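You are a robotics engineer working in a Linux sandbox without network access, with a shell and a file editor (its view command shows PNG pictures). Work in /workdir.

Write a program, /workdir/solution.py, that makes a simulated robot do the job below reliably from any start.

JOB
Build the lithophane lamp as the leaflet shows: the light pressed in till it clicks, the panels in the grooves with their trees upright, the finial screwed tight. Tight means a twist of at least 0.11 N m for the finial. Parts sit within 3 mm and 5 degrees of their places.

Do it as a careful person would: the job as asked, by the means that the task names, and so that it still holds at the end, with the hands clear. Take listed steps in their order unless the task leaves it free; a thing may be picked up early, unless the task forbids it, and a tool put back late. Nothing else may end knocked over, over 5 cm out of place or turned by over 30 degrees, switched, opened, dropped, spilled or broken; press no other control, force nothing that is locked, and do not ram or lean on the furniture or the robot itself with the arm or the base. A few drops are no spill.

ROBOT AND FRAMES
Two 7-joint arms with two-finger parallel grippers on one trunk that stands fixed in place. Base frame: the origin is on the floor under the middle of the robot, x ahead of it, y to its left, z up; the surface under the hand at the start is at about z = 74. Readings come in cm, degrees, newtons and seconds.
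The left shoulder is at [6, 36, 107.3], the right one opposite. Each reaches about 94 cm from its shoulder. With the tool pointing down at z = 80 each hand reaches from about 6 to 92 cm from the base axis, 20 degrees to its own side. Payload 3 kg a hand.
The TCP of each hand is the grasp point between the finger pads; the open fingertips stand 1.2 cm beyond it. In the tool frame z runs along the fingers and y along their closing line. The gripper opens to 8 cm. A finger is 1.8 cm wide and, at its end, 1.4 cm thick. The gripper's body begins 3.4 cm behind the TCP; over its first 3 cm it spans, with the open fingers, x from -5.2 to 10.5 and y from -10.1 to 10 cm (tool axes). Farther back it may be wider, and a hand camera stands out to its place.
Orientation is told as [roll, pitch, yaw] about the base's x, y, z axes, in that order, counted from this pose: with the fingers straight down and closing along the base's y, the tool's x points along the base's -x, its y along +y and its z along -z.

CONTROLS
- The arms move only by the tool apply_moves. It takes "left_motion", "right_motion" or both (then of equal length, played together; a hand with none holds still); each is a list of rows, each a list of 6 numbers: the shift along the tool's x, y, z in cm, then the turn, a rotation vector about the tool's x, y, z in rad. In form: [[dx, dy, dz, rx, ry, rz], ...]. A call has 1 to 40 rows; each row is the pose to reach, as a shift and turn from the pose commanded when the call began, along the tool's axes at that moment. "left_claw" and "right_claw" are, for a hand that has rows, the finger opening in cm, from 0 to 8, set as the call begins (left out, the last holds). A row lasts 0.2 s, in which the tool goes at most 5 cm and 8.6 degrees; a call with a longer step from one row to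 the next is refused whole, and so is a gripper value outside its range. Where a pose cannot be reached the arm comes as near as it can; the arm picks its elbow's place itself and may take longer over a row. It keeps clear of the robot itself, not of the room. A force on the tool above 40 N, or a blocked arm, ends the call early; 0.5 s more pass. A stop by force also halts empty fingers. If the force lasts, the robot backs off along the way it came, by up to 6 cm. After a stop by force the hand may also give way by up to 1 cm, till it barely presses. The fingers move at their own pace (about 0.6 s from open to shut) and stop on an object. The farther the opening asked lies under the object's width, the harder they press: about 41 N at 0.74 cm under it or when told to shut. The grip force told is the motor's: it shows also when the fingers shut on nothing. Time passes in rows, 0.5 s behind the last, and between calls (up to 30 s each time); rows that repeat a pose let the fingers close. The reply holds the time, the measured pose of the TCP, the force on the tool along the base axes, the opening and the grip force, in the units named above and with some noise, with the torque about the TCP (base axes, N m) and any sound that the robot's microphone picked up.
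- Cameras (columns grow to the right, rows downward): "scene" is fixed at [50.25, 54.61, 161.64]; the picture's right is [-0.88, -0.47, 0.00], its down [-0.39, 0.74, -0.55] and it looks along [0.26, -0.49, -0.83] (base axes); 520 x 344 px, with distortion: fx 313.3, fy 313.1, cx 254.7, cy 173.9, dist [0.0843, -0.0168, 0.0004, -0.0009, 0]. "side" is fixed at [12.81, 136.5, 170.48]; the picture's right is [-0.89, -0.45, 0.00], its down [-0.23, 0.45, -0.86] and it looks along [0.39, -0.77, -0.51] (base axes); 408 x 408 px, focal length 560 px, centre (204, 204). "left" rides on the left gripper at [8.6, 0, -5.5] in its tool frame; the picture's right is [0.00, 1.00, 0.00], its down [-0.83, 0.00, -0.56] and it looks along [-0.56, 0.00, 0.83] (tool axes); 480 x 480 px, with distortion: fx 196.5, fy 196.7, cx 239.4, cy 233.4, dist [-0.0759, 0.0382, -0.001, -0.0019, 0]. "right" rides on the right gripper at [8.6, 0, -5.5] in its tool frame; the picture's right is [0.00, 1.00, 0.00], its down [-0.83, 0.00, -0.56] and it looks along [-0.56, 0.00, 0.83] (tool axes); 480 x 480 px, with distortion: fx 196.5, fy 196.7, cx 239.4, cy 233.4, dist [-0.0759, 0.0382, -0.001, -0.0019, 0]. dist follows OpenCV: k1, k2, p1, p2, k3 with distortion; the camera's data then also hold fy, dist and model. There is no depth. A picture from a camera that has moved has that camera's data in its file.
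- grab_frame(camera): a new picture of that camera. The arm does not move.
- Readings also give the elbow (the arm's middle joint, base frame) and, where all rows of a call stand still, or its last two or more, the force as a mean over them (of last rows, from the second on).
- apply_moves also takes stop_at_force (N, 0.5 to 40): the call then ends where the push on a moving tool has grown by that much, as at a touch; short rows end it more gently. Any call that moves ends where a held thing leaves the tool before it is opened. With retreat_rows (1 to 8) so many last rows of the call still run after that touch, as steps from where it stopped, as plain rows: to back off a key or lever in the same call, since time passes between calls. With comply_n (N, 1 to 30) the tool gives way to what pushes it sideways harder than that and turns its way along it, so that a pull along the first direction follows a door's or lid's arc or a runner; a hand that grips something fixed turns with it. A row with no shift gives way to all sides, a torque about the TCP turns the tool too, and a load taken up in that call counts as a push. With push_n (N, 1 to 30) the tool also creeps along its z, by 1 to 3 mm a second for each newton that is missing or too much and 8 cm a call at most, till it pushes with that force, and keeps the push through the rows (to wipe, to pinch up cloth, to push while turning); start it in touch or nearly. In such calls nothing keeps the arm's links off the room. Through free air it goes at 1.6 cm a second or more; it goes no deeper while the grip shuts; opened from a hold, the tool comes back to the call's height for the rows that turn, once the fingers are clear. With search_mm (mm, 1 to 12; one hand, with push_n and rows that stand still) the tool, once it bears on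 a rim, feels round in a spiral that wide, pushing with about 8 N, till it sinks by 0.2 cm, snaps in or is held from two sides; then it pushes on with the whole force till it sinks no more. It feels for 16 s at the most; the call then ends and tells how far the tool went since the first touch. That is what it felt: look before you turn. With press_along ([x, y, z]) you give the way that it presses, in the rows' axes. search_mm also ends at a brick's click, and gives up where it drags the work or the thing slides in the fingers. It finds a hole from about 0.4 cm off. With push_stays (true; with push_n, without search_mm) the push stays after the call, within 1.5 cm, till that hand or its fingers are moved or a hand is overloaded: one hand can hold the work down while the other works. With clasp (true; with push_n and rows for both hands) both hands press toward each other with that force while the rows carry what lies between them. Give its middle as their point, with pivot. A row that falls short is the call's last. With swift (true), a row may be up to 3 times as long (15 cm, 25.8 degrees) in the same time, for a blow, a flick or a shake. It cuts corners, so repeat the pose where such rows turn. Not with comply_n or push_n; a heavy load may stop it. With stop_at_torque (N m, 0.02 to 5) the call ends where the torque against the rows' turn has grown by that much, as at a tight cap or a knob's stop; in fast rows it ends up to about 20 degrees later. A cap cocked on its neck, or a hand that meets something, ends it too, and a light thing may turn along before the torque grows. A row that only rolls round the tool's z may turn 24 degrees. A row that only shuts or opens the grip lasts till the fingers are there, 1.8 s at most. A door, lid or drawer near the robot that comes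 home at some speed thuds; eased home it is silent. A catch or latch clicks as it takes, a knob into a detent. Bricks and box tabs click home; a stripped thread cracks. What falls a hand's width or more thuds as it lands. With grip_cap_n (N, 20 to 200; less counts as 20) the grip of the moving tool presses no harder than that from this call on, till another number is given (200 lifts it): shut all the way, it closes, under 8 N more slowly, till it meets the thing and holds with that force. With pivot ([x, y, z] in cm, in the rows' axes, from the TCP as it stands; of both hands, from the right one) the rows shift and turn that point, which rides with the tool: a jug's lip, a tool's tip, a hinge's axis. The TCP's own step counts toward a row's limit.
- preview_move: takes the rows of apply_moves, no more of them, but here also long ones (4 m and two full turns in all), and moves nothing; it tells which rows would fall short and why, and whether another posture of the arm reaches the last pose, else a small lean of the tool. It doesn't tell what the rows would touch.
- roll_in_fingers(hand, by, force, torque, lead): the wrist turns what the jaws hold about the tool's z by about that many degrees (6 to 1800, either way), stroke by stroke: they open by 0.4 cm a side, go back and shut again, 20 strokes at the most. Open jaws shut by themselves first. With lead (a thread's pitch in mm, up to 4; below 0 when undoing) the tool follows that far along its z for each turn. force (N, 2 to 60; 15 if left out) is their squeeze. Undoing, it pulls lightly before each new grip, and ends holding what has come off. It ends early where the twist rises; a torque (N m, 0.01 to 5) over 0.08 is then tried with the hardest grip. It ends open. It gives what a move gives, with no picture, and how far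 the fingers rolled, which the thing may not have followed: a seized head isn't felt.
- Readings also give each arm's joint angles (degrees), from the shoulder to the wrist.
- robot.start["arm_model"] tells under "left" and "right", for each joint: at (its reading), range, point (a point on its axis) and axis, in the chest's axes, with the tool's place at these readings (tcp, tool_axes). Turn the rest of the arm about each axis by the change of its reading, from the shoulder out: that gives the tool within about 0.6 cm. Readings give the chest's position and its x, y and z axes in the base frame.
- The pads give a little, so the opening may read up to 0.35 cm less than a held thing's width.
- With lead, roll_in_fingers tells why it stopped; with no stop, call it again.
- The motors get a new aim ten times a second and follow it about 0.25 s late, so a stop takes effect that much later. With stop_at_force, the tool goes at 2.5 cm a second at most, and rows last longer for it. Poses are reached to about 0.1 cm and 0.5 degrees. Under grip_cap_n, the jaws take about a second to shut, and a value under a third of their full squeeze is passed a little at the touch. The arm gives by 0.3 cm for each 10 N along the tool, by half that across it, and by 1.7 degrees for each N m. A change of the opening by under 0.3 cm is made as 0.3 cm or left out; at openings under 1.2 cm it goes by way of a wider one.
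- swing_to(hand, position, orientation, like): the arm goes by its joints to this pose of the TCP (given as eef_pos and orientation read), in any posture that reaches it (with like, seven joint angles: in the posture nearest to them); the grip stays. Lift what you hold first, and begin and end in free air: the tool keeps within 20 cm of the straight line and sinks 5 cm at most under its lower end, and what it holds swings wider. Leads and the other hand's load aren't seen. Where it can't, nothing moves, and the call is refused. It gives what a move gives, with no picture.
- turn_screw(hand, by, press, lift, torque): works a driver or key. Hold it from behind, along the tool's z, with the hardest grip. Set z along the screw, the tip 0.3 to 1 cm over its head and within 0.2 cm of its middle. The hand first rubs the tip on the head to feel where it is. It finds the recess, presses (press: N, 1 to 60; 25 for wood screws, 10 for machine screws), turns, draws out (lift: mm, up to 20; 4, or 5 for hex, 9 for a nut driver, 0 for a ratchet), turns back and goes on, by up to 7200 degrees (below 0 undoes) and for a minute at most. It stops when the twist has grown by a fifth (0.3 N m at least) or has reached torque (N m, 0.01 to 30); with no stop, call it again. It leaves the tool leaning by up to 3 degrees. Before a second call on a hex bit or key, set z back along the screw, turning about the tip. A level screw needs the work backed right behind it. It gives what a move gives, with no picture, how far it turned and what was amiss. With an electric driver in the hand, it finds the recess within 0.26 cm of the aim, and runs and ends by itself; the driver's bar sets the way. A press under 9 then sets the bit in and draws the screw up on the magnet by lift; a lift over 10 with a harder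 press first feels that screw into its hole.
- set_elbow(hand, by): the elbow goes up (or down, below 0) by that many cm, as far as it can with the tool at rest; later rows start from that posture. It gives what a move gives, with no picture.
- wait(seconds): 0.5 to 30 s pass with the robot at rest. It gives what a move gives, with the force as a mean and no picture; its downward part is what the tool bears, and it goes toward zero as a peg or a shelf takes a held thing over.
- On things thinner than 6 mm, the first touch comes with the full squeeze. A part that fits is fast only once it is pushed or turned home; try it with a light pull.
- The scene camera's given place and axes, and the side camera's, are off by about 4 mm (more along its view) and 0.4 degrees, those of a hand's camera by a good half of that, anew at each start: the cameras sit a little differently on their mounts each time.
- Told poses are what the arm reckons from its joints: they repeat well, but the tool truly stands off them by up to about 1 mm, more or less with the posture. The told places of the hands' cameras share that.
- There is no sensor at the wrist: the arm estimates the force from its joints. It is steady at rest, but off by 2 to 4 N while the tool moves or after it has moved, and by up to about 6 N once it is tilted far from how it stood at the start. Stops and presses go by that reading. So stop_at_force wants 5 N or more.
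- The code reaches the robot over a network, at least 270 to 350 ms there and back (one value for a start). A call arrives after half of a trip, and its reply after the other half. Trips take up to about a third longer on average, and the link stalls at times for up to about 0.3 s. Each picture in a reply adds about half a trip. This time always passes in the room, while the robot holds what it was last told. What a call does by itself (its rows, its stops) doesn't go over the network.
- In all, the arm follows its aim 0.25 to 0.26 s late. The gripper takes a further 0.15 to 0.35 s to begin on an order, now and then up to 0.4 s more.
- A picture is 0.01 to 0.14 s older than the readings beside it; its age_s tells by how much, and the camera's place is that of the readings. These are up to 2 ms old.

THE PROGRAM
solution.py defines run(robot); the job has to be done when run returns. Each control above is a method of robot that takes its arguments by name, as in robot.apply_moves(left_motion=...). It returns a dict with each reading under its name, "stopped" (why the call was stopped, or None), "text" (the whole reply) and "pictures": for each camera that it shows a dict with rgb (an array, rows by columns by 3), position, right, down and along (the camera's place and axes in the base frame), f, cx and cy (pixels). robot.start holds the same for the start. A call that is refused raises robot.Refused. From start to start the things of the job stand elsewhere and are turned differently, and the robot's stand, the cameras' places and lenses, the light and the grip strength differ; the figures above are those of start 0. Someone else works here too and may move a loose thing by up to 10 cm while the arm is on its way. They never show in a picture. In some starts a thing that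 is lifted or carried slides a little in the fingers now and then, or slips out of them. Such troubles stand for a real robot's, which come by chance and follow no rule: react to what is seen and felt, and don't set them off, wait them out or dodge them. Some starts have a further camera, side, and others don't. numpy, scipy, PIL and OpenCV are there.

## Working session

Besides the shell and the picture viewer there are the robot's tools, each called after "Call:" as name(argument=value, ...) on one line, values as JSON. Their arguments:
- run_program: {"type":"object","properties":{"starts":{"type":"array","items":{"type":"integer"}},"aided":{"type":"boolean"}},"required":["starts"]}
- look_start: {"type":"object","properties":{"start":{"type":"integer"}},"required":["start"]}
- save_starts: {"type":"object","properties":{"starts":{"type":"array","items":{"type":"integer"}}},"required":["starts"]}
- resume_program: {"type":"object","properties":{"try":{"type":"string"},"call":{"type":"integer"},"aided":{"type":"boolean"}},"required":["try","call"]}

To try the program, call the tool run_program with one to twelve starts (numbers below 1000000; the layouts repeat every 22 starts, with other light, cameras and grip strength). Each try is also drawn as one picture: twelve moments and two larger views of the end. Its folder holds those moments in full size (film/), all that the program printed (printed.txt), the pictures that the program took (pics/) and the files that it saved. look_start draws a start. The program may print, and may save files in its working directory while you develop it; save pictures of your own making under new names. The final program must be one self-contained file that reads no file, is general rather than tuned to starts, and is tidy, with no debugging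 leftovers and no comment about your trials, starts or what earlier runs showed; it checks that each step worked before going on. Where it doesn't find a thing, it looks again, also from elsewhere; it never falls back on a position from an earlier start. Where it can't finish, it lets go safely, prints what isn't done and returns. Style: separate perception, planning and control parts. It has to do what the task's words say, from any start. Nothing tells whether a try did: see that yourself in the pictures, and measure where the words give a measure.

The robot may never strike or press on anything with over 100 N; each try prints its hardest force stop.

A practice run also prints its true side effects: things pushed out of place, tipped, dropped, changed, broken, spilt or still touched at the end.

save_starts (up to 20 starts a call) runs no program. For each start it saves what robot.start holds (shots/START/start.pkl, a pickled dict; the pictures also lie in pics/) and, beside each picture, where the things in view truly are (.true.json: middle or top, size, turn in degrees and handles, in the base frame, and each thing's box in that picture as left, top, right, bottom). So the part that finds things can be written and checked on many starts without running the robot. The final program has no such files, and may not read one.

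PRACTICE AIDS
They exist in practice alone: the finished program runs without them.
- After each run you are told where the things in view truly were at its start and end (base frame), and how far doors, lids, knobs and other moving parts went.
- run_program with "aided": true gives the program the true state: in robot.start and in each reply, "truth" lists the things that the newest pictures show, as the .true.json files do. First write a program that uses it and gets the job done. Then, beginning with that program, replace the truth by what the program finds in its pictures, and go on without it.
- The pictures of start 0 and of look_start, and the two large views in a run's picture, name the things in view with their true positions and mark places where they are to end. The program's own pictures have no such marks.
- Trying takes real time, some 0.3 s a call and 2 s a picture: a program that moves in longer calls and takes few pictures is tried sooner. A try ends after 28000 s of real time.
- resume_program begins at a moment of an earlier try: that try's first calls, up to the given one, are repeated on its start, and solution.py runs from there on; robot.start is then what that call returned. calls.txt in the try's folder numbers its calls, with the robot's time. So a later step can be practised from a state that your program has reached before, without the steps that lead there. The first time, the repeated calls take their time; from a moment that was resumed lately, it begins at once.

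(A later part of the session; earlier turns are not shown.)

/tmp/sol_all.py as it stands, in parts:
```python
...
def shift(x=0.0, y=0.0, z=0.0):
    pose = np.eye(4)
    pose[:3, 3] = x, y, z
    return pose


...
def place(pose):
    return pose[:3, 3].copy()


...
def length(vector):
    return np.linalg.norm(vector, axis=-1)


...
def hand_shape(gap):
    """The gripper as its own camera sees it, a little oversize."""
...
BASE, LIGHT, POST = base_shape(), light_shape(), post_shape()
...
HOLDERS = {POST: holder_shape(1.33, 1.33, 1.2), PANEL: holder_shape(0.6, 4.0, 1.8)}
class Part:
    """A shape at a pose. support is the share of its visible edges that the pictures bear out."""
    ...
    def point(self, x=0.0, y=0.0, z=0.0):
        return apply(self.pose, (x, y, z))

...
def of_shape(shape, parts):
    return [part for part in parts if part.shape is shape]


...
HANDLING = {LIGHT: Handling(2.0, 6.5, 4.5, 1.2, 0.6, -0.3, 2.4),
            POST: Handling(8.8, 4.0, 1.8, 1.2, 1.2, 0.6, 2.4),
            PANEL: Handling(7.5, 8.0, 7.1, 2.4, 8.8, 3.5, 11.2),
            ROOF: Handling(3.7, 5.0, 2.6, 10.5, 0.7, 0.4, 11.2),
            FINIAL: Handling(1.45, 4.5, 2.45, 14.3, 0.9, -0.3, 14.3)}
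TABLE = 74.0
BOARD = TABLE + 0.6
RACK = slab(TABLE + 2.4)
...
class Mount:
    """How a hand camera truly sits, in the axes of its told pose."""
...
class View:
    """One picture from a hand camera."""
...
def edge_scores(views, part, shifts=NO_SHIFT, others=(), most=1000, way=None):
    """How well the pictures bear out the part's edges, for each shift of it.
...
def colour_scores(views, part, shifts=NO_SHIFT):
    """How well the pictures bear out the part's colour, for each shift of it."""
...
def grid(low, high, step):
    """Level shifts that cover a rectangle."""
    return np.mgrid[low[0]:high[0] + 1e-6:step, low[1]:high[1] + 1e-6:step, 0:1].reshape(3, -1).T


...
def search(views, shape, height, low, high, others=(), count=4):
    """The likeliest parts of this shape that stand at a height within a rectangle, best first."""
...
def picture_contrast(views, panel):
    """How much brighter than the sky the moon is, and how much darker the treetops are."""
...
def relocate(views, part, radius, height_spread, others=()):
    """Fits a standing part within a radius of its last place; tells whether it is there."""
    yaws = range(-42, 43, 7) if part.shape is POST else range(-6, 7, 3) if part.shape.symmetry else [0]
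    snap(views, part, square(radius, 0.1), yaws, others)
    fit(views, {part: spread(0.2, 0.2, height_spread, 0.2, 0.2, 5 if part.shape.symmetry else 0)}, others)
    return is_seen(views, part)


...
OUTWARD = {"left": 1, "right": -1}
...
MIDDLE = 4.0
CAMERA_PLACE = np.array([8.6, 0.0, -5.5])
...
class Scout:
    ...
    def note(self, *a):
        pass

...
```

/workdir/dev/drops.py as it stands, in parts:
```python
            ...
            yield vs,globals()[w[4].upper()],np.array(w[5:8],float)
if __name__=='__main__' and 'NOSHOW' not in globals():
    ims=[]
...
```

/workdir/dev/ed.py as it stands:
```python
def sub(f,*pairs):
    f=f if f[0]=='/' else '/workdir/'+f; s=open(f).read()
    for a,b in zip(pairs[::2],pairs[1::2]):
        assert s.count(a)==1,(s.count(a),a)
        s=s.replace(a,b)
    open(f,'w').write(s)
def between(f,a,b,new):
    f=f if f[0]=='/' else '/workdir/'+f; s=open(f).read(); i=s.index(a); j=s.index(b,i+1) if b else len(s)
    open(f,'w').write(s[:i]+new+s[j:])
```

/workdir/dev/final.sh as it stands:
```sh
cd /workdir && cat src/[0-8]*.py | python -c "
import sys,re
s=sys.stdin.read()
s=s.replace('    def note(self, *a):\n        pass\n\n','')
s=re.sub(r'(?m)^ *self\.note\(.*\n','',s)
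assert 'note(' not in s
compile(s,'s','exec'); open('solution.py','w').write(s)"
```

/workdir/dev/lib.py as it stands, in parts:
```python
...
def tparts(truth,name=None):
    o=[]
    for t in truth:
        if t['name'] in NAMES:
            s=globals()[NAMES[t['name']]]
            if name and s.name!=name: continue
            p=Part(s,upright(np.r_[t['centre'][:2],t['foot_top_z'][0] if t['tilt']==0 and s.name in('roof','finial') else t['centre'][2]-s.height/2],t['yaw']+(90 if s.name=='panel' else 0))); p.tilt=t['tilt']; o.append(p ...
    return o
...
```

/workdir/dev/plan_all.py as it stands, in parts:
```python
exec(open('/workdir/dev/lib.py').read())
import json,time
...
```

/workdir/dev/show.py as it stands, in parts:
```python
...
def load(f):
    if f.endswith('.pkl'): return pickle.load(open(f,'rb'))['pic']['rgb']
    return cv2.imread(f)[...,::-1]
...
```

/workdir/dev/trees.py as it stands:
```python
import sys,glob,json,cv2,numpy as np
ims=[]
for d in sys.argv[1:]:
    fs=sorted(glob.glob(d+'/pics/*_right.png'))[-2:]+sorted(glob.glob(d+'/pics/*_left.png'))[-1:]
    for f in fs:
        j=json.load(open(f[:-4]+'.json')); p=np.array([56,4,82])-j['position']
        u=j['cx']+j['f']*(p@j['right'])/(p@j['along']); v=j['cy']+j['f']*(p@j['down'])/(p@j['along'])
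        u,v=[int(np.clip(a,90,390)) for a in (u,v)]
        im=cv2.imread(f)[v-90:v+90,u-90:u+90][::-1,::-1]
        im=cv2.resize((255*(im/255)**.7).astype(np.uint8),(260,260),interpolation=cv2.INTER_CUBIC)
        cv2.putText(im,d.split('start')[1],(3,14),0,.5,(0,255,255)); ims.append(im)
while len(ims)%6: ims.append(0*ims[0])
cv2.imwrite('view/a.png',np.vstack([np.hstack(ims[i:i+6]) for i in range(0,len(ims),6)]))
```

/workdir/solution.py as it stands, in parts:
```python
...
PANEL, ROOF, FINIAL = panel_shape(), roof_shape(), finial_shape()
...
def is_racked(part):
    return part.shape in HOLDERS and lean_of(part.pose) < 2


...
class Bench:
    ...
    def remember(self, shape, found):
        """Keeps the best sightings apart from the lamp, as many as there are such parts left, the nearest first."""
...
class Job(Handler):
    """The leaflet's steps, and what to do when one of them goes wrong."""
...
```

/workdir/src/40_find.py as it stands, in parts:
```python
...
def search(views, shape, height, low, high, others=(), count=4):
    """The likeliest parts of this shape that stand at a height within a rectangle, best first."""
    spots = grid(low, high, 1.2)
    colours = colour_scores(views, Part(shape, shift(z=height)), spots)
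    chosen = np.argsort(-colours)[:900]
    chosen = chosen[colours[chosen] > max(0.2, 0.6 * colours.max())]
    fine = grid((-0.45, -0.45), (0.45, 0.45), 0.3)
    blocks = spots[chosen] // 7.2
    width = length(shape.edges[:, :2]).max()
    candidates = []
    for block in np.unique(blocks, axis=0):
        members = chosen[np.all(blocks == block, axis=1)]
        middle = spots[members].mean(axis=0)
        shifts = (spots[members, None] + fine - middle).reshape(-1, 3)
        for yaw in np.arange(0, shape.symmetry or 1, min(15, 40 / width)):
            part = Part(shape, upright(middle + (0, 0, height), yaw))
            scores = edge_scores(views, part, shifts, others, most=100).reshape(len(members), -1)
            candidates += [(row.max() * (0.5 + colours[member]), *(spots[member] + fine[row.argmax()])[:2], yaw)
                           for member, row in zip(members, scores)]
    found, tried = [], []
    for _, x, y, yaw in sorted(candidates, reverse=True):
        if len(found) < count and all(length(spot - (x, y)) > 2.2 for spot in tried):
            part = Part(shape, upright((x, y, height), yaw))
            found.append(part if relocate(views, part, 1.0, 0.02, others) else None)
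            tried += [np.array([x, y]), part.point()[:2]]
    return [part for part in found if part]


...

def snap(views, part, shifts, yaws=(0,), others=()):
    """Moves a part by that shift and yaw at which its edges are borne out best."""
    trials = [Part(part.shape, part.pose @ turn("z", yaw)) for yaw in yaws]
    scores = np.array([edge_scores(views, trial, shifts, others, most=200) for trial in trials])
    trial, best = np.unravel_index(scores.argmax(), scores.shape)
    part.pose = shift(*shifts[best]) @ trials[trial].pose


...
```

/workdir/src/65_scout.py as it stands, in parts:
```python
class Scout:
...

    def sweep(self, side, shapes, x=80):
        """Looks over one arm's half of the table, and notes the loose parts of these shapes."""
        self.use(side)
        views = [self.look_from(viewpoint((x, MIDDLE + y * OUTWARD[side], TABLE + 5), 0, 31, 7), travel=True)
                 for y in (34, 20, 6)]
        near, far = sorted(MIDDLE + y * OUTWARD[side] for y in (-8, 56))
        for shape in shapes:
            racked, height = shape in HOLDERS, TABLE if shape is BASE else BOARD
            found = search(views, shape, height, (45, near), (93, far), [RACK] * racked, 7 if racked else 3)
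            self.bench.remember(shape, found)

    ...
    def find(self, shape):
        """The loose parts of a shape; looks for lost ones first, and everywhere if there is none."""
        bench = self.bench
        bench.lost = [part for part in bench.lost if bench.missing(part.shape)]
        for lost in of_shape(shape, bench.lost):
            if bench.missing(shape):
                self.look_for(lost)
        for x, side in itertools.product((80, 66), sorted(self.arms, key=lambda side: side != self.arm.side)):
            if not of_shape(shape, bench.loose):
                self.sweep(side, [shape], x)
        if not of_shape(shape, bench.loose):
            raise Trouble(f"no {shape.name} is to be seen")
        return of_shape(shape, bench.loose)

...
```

```bash
cd /workdir && cp solution.py /tmp/final_v2.py && python - <<'E'
import glob,cv2,numpy as np,os
def strip(d,idx):
    fs=sorted(f for f in glob.glob(d+'/pics/*.png') if not os.path.basename(f).startswith('000'))
    o=[]
    for i in idx:
        im=np.ascontiguousarray(cv2.imread(fs[i])[40:360,80:400][::-1,::-1]); im=cv2.resize(im,(220,220),interpolation=cv2.INTER_AREA)
        cv2.putText(im,d[-3:]+' #%d '%i+os.path.basename(fs[i])[:5],(3,14),0,.45,(0,255,255)); o.append(im)
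    return o
import json
for d in ('runs/039_start348',):
    fs=sorted(f for f in glob.glob(d+'/pics/*.json') if not os.path.basename(f).startswith('000'))
    print(' '.join('%d:%s(%d,%d,%d)'%(i,os.path.basename(f)[4],*json.load(open(f))['position']) for i,f in enumerate(fs[:105]) if i>12))
ims=strip('runs/039_start335',[3,4,6,13,15,17,18])+strip('runs/039_start348',[1,4,13,14,16,19,20])
cv2.imwrite('view/b.png',np.vstack([np.hstack(ims[i:i+7]) for i in (0,7)]))
E
sed -i 's/(260,260)/(170,170)/; s/%6/%9/; s/i+6/i+9/; s/,6)\]/,9)]/' dev/trees.py; python dev/trees.py runs/039_*
```

```text
13:l(77,38,87) 14:l(76,30,84) 15:l(73,35,97) 16:l(68,28,94) 17:l(75,22,99) 18:l(78,16,97) 19:l(75,43,90) 20:l(82,41,87) 21:l(86,9,86) 22:l(86,10,84) 23:l(82,16,91) 24:l(69,8,91) 25:l(72,10,85) 26:l(72,10,84) 27:l(45,3,91) 28:l(55,14,91) 29:r(46,-3,99) 30:r(46,-3,89) 31:r(47,7,89) 32:r(58,-5,89) 33:r(61,6,89) 34:r(61,6,100) 35:r(57,-5,100) 36:l(63,57,95) 37:l(70,52,92) 38:l(59,37,102) 39:l(59,23,102) 40:l(59,9,102) 41:l(66,69,97) 42:l(59,64,94) 43:l(65,56,99) 44:l(65,49,97) 45:l(59,37,102) 46:l(59,23,102) 47:l(59,9,102) 48:l(63,57,95) 49:l(70,53,92) 50:l(59,37,102) 51:l(59,23,102) 52:l(59,9,102) 53:l(63,65,97) 54:l(58,58,94) 55:l(66,53,99) 56:l(69,47,97) 57:l(61,61,97) 58:l(59,52,94) 59:l(69,50,99) 60:l(74,45,97) 61:l(56,66,90) 62:l(58,58,87) 63:l(65,72,97) 64:l(58,66,94) 65:l(64,59,99) 66:l(65,52,97) 67:l(63,65,97) 68:l(58,58,94) 69:l(66,53,99) 70:l(69,47,97) 71:l(59,37,102) 72:l(59,23,102) 73:l(59,9,102) 74:r(59,-30,102) 75:r(59,-15,102) 76:r(59,-1,102) 77:r(67,-29,95) 78:r(68,-21,92) 79:r(59,0,92) 80:r(60,0,89) 81:r(55,-6,95) 82:r(45,3,95) 83:r(67,-37,95) 84:r(68,-29,92) 85:r(52,0,92) 86:r(52,0,89) 87:r(56,-6,95) 88:r(45,3,95) 89:r(78,-32,94) 90:r(76,-24,92) 91:r(50,0,91) 92:r(50,0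,88) 93:r(45,4,95) 94:r(55,-6,95) 95:r(73,-34,94) 96:r(76,-26,92) 97:r(51,-8,92) 98:r(52,-9,88) 99:r(56,-6,95) 100:r(45,4,95) 101:r(59,-30,102) 102:r(59,-15,102) 103:r(59,-1,102) 104:r(64,-19,94)
```

View /workdir/view/b.png

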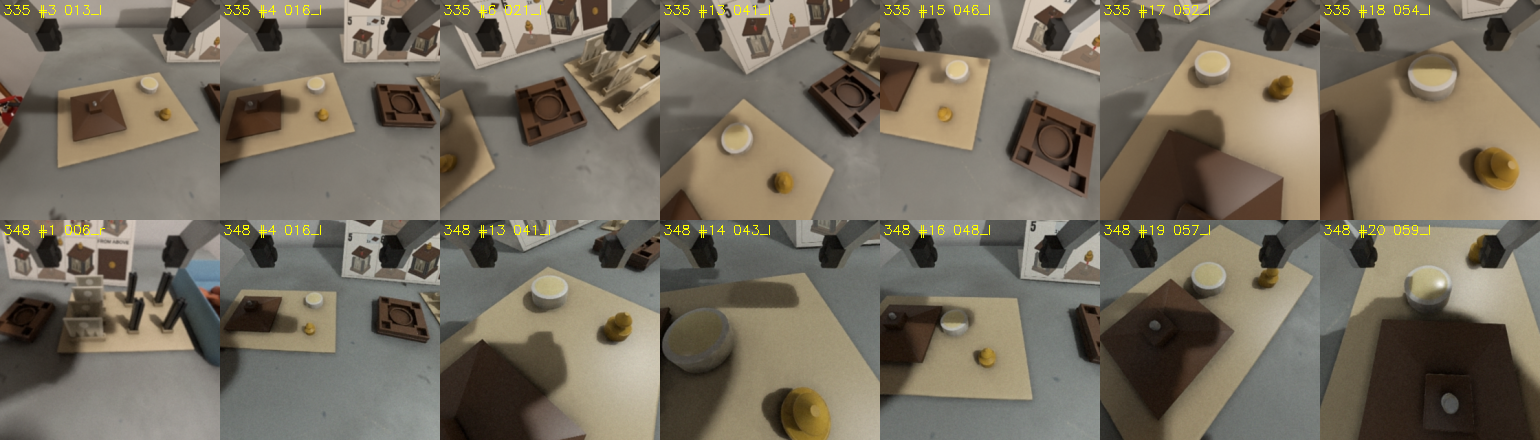

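View /workdir/view/a.png

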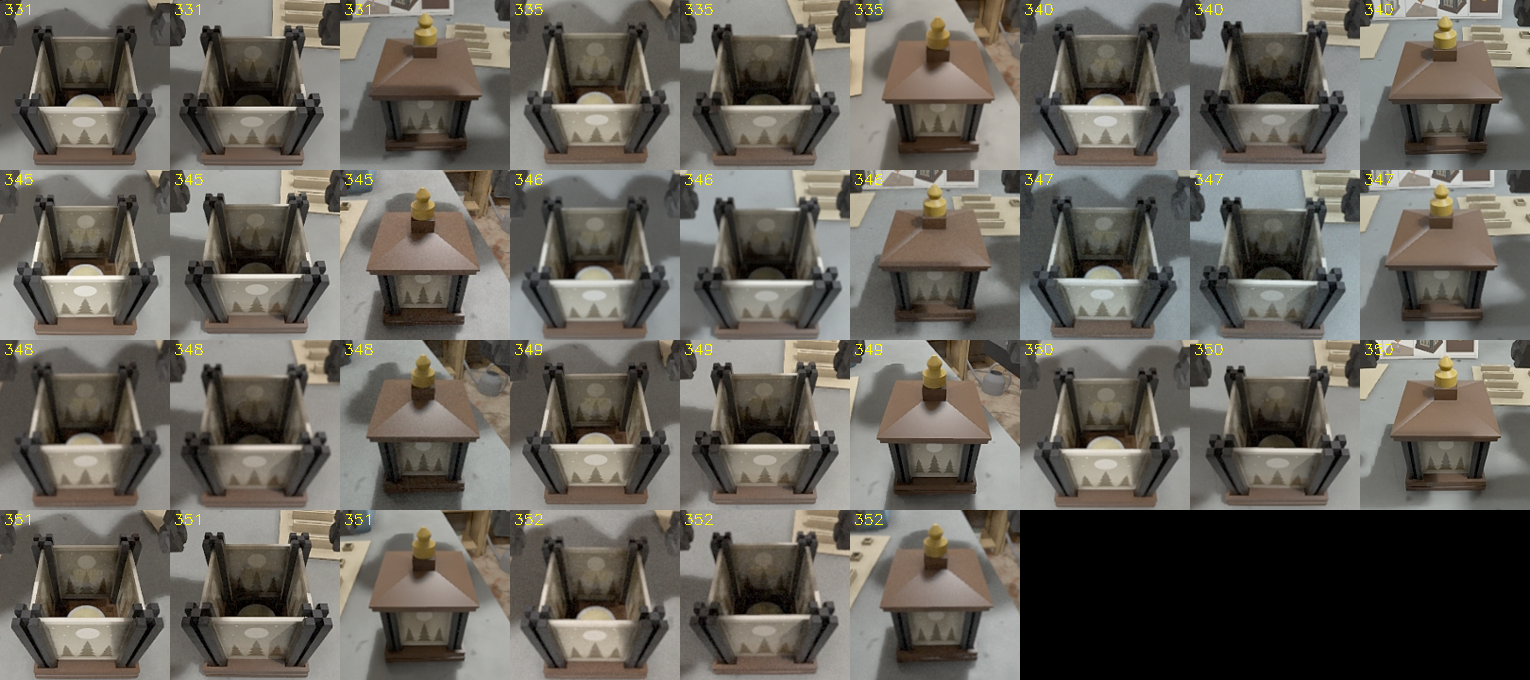

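```bash
cd /workdir && nproc && cat > dev/sweeps.py <<'E'
import os; os.environ['OMP_NUM_THREADS']=os.environ['OPENBLAS_NUM_THREADS']='1'
exec(open('/workdir/dev/lib.py').read())
import json,multiprocessing
cv2.setNumThreads(1)
CAM=np.eye(4); CAM[:3,:3]=Rotation.from_matrix(np.array([[0,1,0],[-.83,0,-.56],[-.56,0,.83]]).T).as_matrix(); CAM[:3,3]=CAMERA_PLACE
def picviews(d,idx):
    fs=sorted(f for f in glob.glob(d+'/pics/*.png') if not os.path.basename(f).startswith('000')); o=[]
    for i in idx:
        j=json.load(open(fs[i][:-4]+'.json')); j['rgb']=cv2.imread(fs[i])[...,::-1]
        v=View(j,Mount(),None); v.hand=Part(hand_shape(8),v.told@np.linalg.inv(CAM)); o.append(v)
    return o
def one(d):
    V=picviews(d,range(6)); R={}
    for side,views in (('right',V[:3]),('left',V[3:])):
        near,far=sorted(MIDDLE+y*OUTWARD[side] for y in (-8,56))
        for shape in (BASE,*HANDLING):
            racked,height=shape in HOLDERS,TABLE if shape is BASE else BOARD
            R[side,shape.name]=[(p.pose,p.support,[edge_scores([v],p,others=[RACK]*racked)[0] for v in views],colour_scores(views,p)[0]) for p in search(views,shape,height,(45,near),(93,far),[RACK]*racked,7 if racked else 3)]
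    return d,R
if __name__=='__main__' and len(sys.argv)>1:
    with multiprocessing.Pool(os.cpu_count()) as P: S=dict(P.map(one,sys.argv[1:],1))
    pickle.dump(S,open('/tmp/sweeps.pkl','wb'))
E
cat > dev/sweeps2.py <<'E'
exec(open('/workdir/dev/lib.py').read())
import json
S=pickle.load(open('/tmp/sweeps.pkl','rb')); lo={}
for d,R in S.items():
    n=int(d.split('start')[1])%22; T=[]
    for k in (n,n+22):
      for f in glob.glob(f'/workdir/shots/{k}/pics/*.true.json'):
        j=json.load(open(f)); T+=j if isinstance(j,list) else j.get('things',[])
    P=tparts(T)
    for (side,name),L in R.items():
        for pose,s,per,c in L:
            e=min([length((p.point()-place(pose))[:2]) for p in P if p.shape.name==name]+[99])
            if e>1.5: print(d[-3:],side[0],name,place(pose)[:2].round(0),'e%.0f s%.2f c%.2f'%(e,s,c),np.round(per,2))
            else: lo.setdefault((name,side[0]),[]).append((s,c))
for k,v in lo.items(): print(k,len(v),np.min(v,0).round(2),np.median(v,0).round(2))
E
time python dev/sweeps.py runs/039_* runs/033_* runs/032_* && python dev/sweeps2.py > /tmp/o.txt; wc -l /tmp/o.txt; grep "^348\|^335\|^(" /tmp/o.txt
```

```text
2
67 /tmp/o.txt
335 r roof [79.  7.] e34 s0.16 c0.53 [0.1  0.21 0.13]
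348 r roof [81.  7.] e37 s0.13 c0.47 [0.1  0.16 0.11]
348 l light [94. -3.] e32 s0.15 c0.64 [0.12 0.14 0.13]
348 l post [76. 60.] e81 s0.15 c0.32 [0.18 0.01 0.  ]
348 l roof [80.  6.] e38 s0.13 c0.68 [0.1  0.19 0.08]
('base', 'r') 24 [0.2  0.46] [0.23 0.59]
('post', 'r') 104 [0.12 0.5 ] [0.19 0.67]
('panel', 'r') 98 [0.13 0.37] [0.2  0.69]
('base', 'l') 25 [0.21 0.62] [0.29 0.69]
('light', 'l') 24 [0.18 0.53] [0.24 0.69]
('roof', 'l') 25 [0.2  0.56] [0.28 0.63]
('finial', 'l') 25 [0.15 0.69] [0.22 0.79]
('panel', 'l') 2 [0.13 0.78] [0.14 0.79]
real	4m50.512s
user	8m55.414s
sys	0m2.166s
```

```bash
cd /workdir && grep -v "^(" /tmp/o.txt | grep -v " roof " | cut -c1-80; cat > /tmp/t2.py <<'E'
import sys; sys.argv=sys.argv[:1]
exec(open('/workdir/dev/sweeps.py').read())
S=pickle.load(open('/tmp/sweeps.pkl','rb'))
for d,R in S.items():
    n={k:len(v) for k,v in R.items()}
    if n['right','panel']<4 or n['left','light']<1 or n['right','post']<4: print(d[-3:],'panels',n['right','panel'],'light',n['left','light'],'posts',n['right','post'])
for d in ('runs/039_start348',):
    for k in (('right','post'),('right','panel')): print(d[-3:],k,[(round(float(s),2),np.round(per,2).tolist()) for _,s,per,c in S[d][k]])
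ims=[]
for d in ('runs/039_start335','runs/039_start347'):
    V=picviews(d,range(3,6)); print(d[-3:],[(k,place(p).round(1),round(s,2)) for k,v in S[d].items() if k[1] in('light','finial') for p,s,_,_ in v])
E
python /tmp/t2.py
```

```text
331 r panel [ 81. -18.] e11 s0.13 c0.63 [0.01 0.29 0.06]
331 l post [76. 60.] e76 s0.15 c0.26 [ 0.19 -0.    0.  ]
348 l light [94. -3.] e32 s0.15 c0.64 [0.12 0.14 0.13]
348 l post [76. 60.] e81 s0.15 c0.32 [0.18 0.01 0.  ]
349 r panel [ 82. -16.] e9 s0.12 c0.60 [0.06 0.05 0.23]
349 l light [93. 13.] e18 s0.13 c0.64 [0.14 0.13 0.09]
351 r panel [ 81. -17.] e9 s0.13 c0.61 [0.05 0.04 0.27]
351 l light [92. 12.] e17 s0.13 c0.70 [0.14 0.14 0.07]
352 l light [94.  8.] e22 s0.15 c0.65 [0.14 0.14 0.1 ]
229 l light [93. 17.] e14 s0.14 c0.58 [0.16 0.13 0.09]
231 l light [93. 21.] e12 s0.12 c0.74 [0.12 0.12 0.08]
231 l post [76. 60.] e77 s0.13 c0.32 [0.17 0.   0.  ]
232 l light [93.  8.] e22 s0.15 c0.69 [0.15 0.14 0.09]
110 l light [94.  8.] e21 s0.14 c0.67 [0.13 0.13 0.1 ]
335 panels 4 light 0 posts 4
347 panels 3 light 1 posts 4
348 panels 3 light 2 posts 3
348 ('right', 'post') [(0.19, [0.12, 0.27, 0.14]), (0.15, [0.17, 0.08, 0.16]), (0.14, [0.19, 0.11, 0.12])]
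348 ('right', 'panel') [(0.24, [0.21, 0.25, 0.25]), (0.16, [0.14, 0.15, 0.16]), (0.17, [0.17, 0.12, 0.19])]
335 [(('left', 'finial'), array([74.8, 25.5, 74.6]), np.float64(0.23))]
347 [(('left', 'light'), array([86.5, 27.3, 74.6]), np.float64(0.26)), (('left', 'finial'), array([77.6, 27.1, 74.6]), np.float64(0.22))]
```

```bash
cd /workdir && cat > /tmp/t3.py <<'E'
import sys; sys.argv=sys.argv[:1]
exec(open('/workdir/dev/sweeps.py').read())
S=pickle.load(open('/tmp/sweeps.pkl','rb'))
def truth(d):
    n=int(d.split('start')[1])%22; T=[]
    for f in glob.glob(f'/workdir/shots/{n}/pics/*.true.json'):
        j=json.load(open(f)); T+=j if isinstance(j,list) else j.get('things',[])
    return tparts(list({(t['name'],*t['centre']):t for t in T if t['name'] in NAMES}.values()))
o=[]
for d in S:
    V=picviews(d,range(3,6)); l=of_shape(LIGHT,truth(d))[0]
    spots=grid((45,-4),(93,60),1.2); c=colour_scores(V,Part(LIGHT,shift(z=BOARD)),spots); k=length(spots[:,:2]-l.point()[:2]).argmin()
    o.append('%s %.2f/%.2f r%d'%(d[-3:],c[k],c.max(),(c>c[k]).sum()))
print(' | '.join(o))
sec={}
for d,R in S.items():
    P=truth(d)
    for (side,name),L in R.items():
        for pose,s,per,c in L:
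            e=min(length((p.point()-place(pose))[:2]) for p in P if p.shape.name==name)
            sec.setdefault((name,bool(e<1.5)),[]).append(np.median(per))
for k,v in sorted(sec.items()): print(k,len(v),np.sort(v)[[0,min(1,len(v)-1),-1]].round(2))
for d in ('runs/039_start347','runs/039_start348'):
    V=picviews(d,range(3))
    for p in truth(d):
        if p.shape in HOLDERS and all(length((p.point()-place(q[0]))[:2])>1.5 for q in S[d]['right',p.shape.name]):
            print(d[-3:],p.shape.name,p.point(),relocate(V,p,1,.02,[RACK]),round(p.support,2),colour_scores(V,p),picture_contrast(V,p))
E
python /tmp/t3.py
```

```text
331 0.65/0.83 r52 | 335 0.47/0.71 r955 | 340 0.81/0.90 r27 | 345 0.64/0.76 r37 | 346 0.83/0.87 r16 | 347 0.69/0.89 r90 | 348 0.72/0.83 r37 | 349 0.62/0.81 r80 | 350 0.81/0.88 r24 | 351 0.60/0.77 r107 | 352 0.70/0.84 r44 | 221 0.61/0.75 r57 | 227 0.73/0.79 r8 | 228 0.75/0.89 r57 | 229 0.65/0.87 r91 | 231 0.54/0.72 r617 | 232 0.62/0.78 r65 | 233 0.64/0.88 r114 | 234 0.71/0.74 r3 | 109 0.65/0.87 r77 | 110 0.67/0.80 r40 | 112 0.81/0.86 r6 | 113 0.52/0.70 r741 | 114 0.60/0.77 r78 | 116 0.69/0.86 r76
('base', True) 49 [0.2  0.2  0.33]
('finial', True) 25 [0.14 0.16 0.22]
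('light', False) 8 [0.12 0.13 0.14]
('light', True) 24 [0.17 0.19 0.27]
('panel', False) 3 [0.05 0.06 0.06]
('panel', True) 100 [0.08 0.11 0.29]
('post', False) 3 [0.   0.   0.01]
('post', True) 104 [0.07 0.07 0.24]
('roof', False) 45 [0.08 0.09 0.21]
('roof', True) 25 [0.2  0.21 0.32]
347 panel [85.7 -8.3 74.6] True 0.13 [0.339] 0.14913368
348 post [ 76.9 -21.1  74.6] False 0.1 [0.601] -0.47870564
348 panel [ 87.4 -10.4  74.6] True 0.14 [0.72] 0.13653588
```

```bash
cd /workdir && python - <<'E'
exec(open('dev/ed.py').read())
if 'is_in_most' not in open('src/40_find.py').read():
  sub('src/40_find.py','np.argsort(-colours)[:900]','np.argsort(-colours)[:900 if shape.symmetry else None]',
'''def snap(''','''def is_in_most(views, part):
    return np.median([edge_scores([view], part, others=[RACK] * is_racked(part))[0] for view in views]) > 0.04


def snap(''')
  sub('src/65_scout.py','def sweep(self, side, shapes, x=80):','def sweep(self, side, shapes, x=80, distance=31):',
'TABLE + 5), 0, 31, 7), travel=True)','TABLE + 5), 0, distance, 7), travel=True)',
'self.bench.remember(shape, found)','self.bench.remember(shape, [part for part in found if is_in_most(views, part)])',
'''        for x, side in itertools.product((80, 66), sorted(self.arms, key=lambda side: side != self.arm.side)):
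            if not of_shape(shape, bench.loose):
                self.sweep(side, [shape], x)
''','''        sides = sorted(self.arms, key=lambda side: side != self.arm.side)
        for (x, distance), side in itertools.product(((80, 31), (80, 24), (66, 31)), sides):
            if not of_shape(shape, bench.loose):
                self.sweep(side, [shape], x, distance)
''')
E
cat > /tmp/near.py <<'E'

def run(robot):
    job=Job(robot)
    for distance in (31,24):
        job.bench.loose=[]
        for side in ('right','left'): job.sweep(side,(BASE,*HANDLING),80,distance)
        print(distance,*['%s(%.0f,%.0f)%.2f'%(p.shape.name,*p.point()[:2],p.support) for p in sorted(job.bench.loose,key=lambda p:p.shape.name)])
E
cat src/[0-8]*.py /tmp/near.py > solution.py
```

```text
(no output)
```

Call:
run_program(starts=[348,335], aided=true)

```text
start 348: the program ran to its end; ended at 91 s after 28 calls; force stops 0; side effects: none; picture: runs/040_start348/film.png
truly, at the start (base frame, cm): lamp base middle [80.0, 6.1, 75.2], turned -103.0 degrees; grooved post middle [76.9, -21.2, 79.6], turned -89.0 degrees; picture panel middle [74.2, -10.7, 78.6], turned -89.0 degrees; grooved post middle [85.3, -21.0, 79.6], turned -89.0 degrees; picture panel middle [78.6, -10.6, 78.6], turned -89.0 degrees; grooved post middle [77.1, -29.2, 79.6], turned -89.0 degrees; picture panel middle [83.0, -10.5, 78.6], turned -89.0 degrees; grooved post middle [85.5, -29.0, 79.6], turned -89.0 degrees; picture panel middle [87.4, -10.4, 78.6], turned -89.0 degrees; lamp roof middle [81.4, 43.3, 76.9], turned -92.0 degrees; puck light middle [85.3, 28.1, 75.6], turned -92.0 degrees; finial middle [76.3, 28.4, 76.1], turned -92.0 degrees; lamp panel board middle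 [81.0, -19.1, 75.2], turned -89.0 degrees; lamp roof board middle [81.1, 37.3, 74.3], turned -92.0 degrees; orange t-shirt middle [81.1, -47.2, 77.6], its own corners (two of the hem, then the upper outer ends) [[81.5, -55.1, 74.5], [80.7, -47.9, 74.5], [90.9, -42.3, 74.5], [73.4, -52.7, 74.5]], the middle of its top edge [83.3, -38.8, 74.9], 21% lying open; laundry bin middle [82.0, -47.5, 78.2], turned 0.0 degrees
truly, at the end (base frame, cm): lamp base middle [80.0, 6.1, 75.2], turned -103.0 degrees; grooved post middle [76.9, -21.2, 79.6], turned -89.0 degrees; picture panel middle [74.2, -10.7, 78.6], turned -89.0 degrees; grooved post middle [85.3, -21.0, 79.6], turned -89.0 degrees; picture panel middle [78.6, -10.6, 78.6], turned -89.0 degrees; grooved post middle [77.1, -29.2, 79.6], turned -89.0 degrees; picture panel middle [83.0, -10.5, 78.6], turned -89.0 degrees; grooved post middle [85.5, -29.0, 79.6], turned -89.0 degrees; picture panel middle [87.4, -10.4, 78.6], turned -89.0 degrees; lamp roof middle [81.4, 43.3, 76.9], turned -92.0 degrees; puck light middle [85.3, 28.1, 75.6], turned -92.0 degrees; finial middle [76.3, 28.4, 76.1], turned -92.0 degrees; lamp roof board middle [81.1, 37.3, 74.3], turned -92.0 degrees; lamp leaflet middle [104.8, -2.0, 87.3], turned -97.0 degrees; lamp panel board middle [81.0, -19.1, 75.2], turned -89.0 degrees; orange t-shirt middle [81.1, -47.2, 77.6], its own corners (two of the hem, then the upper outer ends) [[81.5, -55.1, 74.5], [80.7, -47.9, 74.5], [90.9, -42.3, 74.5], [73.4, -52.7, 74.5]], the middle of its top edge [83.3, -38.8, 74.9], 21% lying open
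31 base(80,6)0.29 finial(76,29)0.18 light(85,28)0.26 panel(74,-11)0.24 panel(79,-11)0.17 panel(83,-11)0.16 post(77,-29)0.15 post(85,-21)0.16 post(85,-29)0.18 roof(81,43)0.26
24 base(80,6)0.30 finial(76,29)0.20 light(85,28)0.24 panel(74,-11)0.23 panel(79,-11)0.21 panel(83,-11)0.16 panel(87,-11)0.15 post(77,-21)0.19 post(77,-29)0.22 post(85,-21)0.17 post(85,-29)0.17 roof(81,43)0.31

start 335: the program ran to its end; ended at 95 s after 28 calls; force stops 0; side effects: none; picture: runs/040_start335/film.png
truly, at the start (base frame, cm): lamp base middle [78.0, 6.9, 75.2], turned -93.0 degrees; grooved post middle [76.5, -19.6, 79.6], turned -83.0 degrees; picture panel middle [72.8, -9.4, 78.6], turned -83.0 degrees; grooved post middle [84.9, -18.5, 79.6], turned -83.0 degrees; picture panel middle [77.2, -8.9, 78.6], turned -83.0 degrees; grooved post middle [77.5, -27.5, 79.6], turned -83.0 degrees; picture panel middle [81.5, -8.3, 78.6], turned -83.0 degrees; grooved post middle [85.9, -26.4, 79.6], turned -83.0 degrees; picture panel middle [85.9, -7.8, 78.6], turned -83.0 degrees; lamp roof middle [75.8, 41.6, 76.9], turned -76.0 degrees; puck light middle [83.8, 28.1, 75.6], turned -76.0 degrees; finial middle [75.0, 26.0, 76.1], turned -76.0 degrees; lamp panel board middle [80.4, -17.0, 75.2], turned -83.0 degrees; orange t-shirt middle [81.1, -47.2, 77.6], its own corners (two of the hem, then the upper outer ends) [[81.5, -55.1, 74.5], [80.7, -47.9, 74.5], [90.9, -42.3, 74.5], [73.4, -52.7, 74.5]], the middle of its top edge [83.3, -38.8, 74.9], 21% lying open; lamp roof board middle [77.2, 35.8, 74.3], turned -76.0 degrees; laundry bin middle [82.0, -47.5, 78.2], turned 0.0 degrees
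truly, at the end (base frame, cm): lamp base middle [78.0, 6.9, 75.2], turned -93.0 degrees; grooved post middle [76.5, -19.6, 79.6], turned -83.0 degrees; picture panel middle [72.8, -9.4, 78.6], turned -83.0 degrees; grooved post middle [84.9, -18.5, 79.6], turned -83.0 degrees; picture panel middle [77.2, -8.9, 78.6], turned -83.0 degrees; grooved post middle [77.5, -27.5, 79.6], turned -83.0 degrees; picture panel middle [81.5, -8.3, 78.6], turned -83.0 degrees; grooved post middle [85.9, -26.4, 79.6], turned -83.0 degrees; picture panel middle [85.9, -7.8, 78.6], turned -83.0 degrees; lamp roof middle [75.8, 41.6, 76.9], turned -76.0 degrees; puck light middle [83.8, 28.1, 75.6], turned -76.0 degrees; finial middle [75.0, 26.0, 76.1], turned -76.0 degrees; lamp roof board middle [77.2, 35.8, 74.3], turned -76.0 degrees; lamp panel board middle [80.4, -17.0, 75.2], turned -83.0 degrees; lamp leaflet middle [105.1, -0.8, 87.3], turned -88.0 degrees; orange t-shirt middle [81.1, -47.2, 77.6], its own corners (two of the hem, then the upper outer ends) [[81.5, -55.1, 74.5], [80.7, -47.9, 74.5], [90.9, -42.3, 74.5], [73.4, -52.7, 74.5]], the middle of its top edge [83.3, -38.8, 74.9], 21% lying open
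31 base(78,7)0.28 finial(75,26)0.24 light(84,28)0.25 panel(73,-10)0.28 panel(77,-9)0.22 panel(82,-9)0.19 panel(86,-8)0.14 post(77,-20)0.16 post(78,-28)0.18 post(85,-19)0.20 post(86,-27)0.18 roof(76,41)0.27
24 base(78,7)0.28 finial(75,26)0.21 panel(73,-10)0.26 panel(77,-9)0.24 panel(82,-9)0.20 panel(86,-8)0.14 post(77,-20)0.21 post(78,-28)0.24 post(85,-19)0.19 post(86,-27)0.20 roof(76,41)0.30
```

```bash
cd /workdir && python - <<'E'
exec(open('dev/ed.py').read())
if 'if shape.symmetry else None' in open('src/40_find.py').read():
  between('src/40_find.py','    chosen = np.argsort(-colours)','    fine = grid','''    chosen = np.flatnonzero(colours > 0.2)
    if shape.symmetry:  # it has to be tried at many yaws, so only where its colour fits best
        chosen = chosen[colours[chosen] > 0.6 * colours.max()]
        chosen = chosen[np.argsort(-colours[chosen])[:900]]
''')
E
cat > /tmp/t4.py <<'E'
import sys,time; sys.argv=sys.argv[:1]
exec(open('/workdir/dev/sweeps.py').read())
V=picviews('runs/040_start335',range(9,12)); l=Part(LIGHT,shift(83.8,28.1,BOARD))
print(colour_scores(V,l),colour_scores(V,Part(LIGHT,shift(z=BOARD)),grid((45,-4),(93,60),1.2)).max())
print([(p.point().round(1),round(p.support,2)) for p in search(V,LIGHT,BOARD,(45,-4),(93,60),[],3)])
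print('close views',colour_scores(picviews('runs/039_start335',(17,18)),l),'look_for',colour_scores(picviews('runs/039_start335',range(13,17)),l))
S=pickle.load(open('/tmp/sweeps.pkl','rb')); bad=0; t0=time.time()
for d,R in S.items():
    V=picviews(d,range(3,6))
    for sh in (LIGHT,FINIAL):
        F=[p for p in search(V,sh,BOARD,(45,-4),(93,60),[],3) if is_in_most(V,p)]
        old=[place(r[0]) for r in sorted(R['left',sh.name],key=lambda r:-r[1])] or [l.point()]
        if not F or length(max(F,key=lambda p:p.support).point()-old[0])>1: bad+=1; print(d,sh.name,F)
print('bad',bad,'of',2*len(S),(time.time()-t0)/len(S))
E
python /tmp/t4.py; sh dev/final.sh; awk 'length>120' solution.py | wc -l
```

```text
[0.369] 0.7162800645029543
[(array([83.5, 27.7, 74.6]), np.float64(0.23))]
close views [0.415] look_for [0.361]
bad 0 of 50 1.042126579284668
0
```

```bash
cd /workdir && cp solution.py /tmp/final_v3.py && grep -c "truth\|pickle\|note(" solution.py; grep -n "#" solution.py | grep -v "# ---" | cut -c1-130
```

```text
0
20:# Geometry (cm and degrees; a pose is a 4 x 4 matrix)
109:# The kit: every shape stands on z = 0 with its axis through the origin
112:# Colours as the mean and the scatter of log(R / G), log(G / B) and log(brightness / median).
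347:    grip: float  # height of the TCP over the part's foot
348:    opening: float  # of the fingers on their way to the part
349:    width: float  # of the part between the fingers
350:    seat: float  # height of the seated part's foot over that of the base
351:    depth: float  # from where the part enters its seat down to where it sits
352:    enough: float  # how far it has to be in before it is let go
353:    rim: float  # height over the base's foot that the fingertips stay above
367:# Perception
586:    if shape.symmetry:  # it has to be tried at many yaws, so only where its colour fits best
706:        for way, (x, y, z) in itertools.zip_longest(ways, cells, fillvalue=-1):  # the last layer holds the colour
767:                part.pose = pose @ shift(z=shape.height) @ turn("x", 180)  # a post topples away from its foot
868:# Planning
1079:# Control
1214:        self.grip = None  # the pose of the held part in the tool's frame
1351:        self.origin = None  # the pose from which the held part was lifted
1352:        self.disturbed = False  # whether it had been leaning or lying
1397:        self.grip[1, 3] = 0  # the fingers centre the part between them
1401:            self.origin = upright(place(origin), yaw_of(origin))  # a leaning post binds in its holder
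1484:# The job
1487:TIGHT = 0.11  # N m
```

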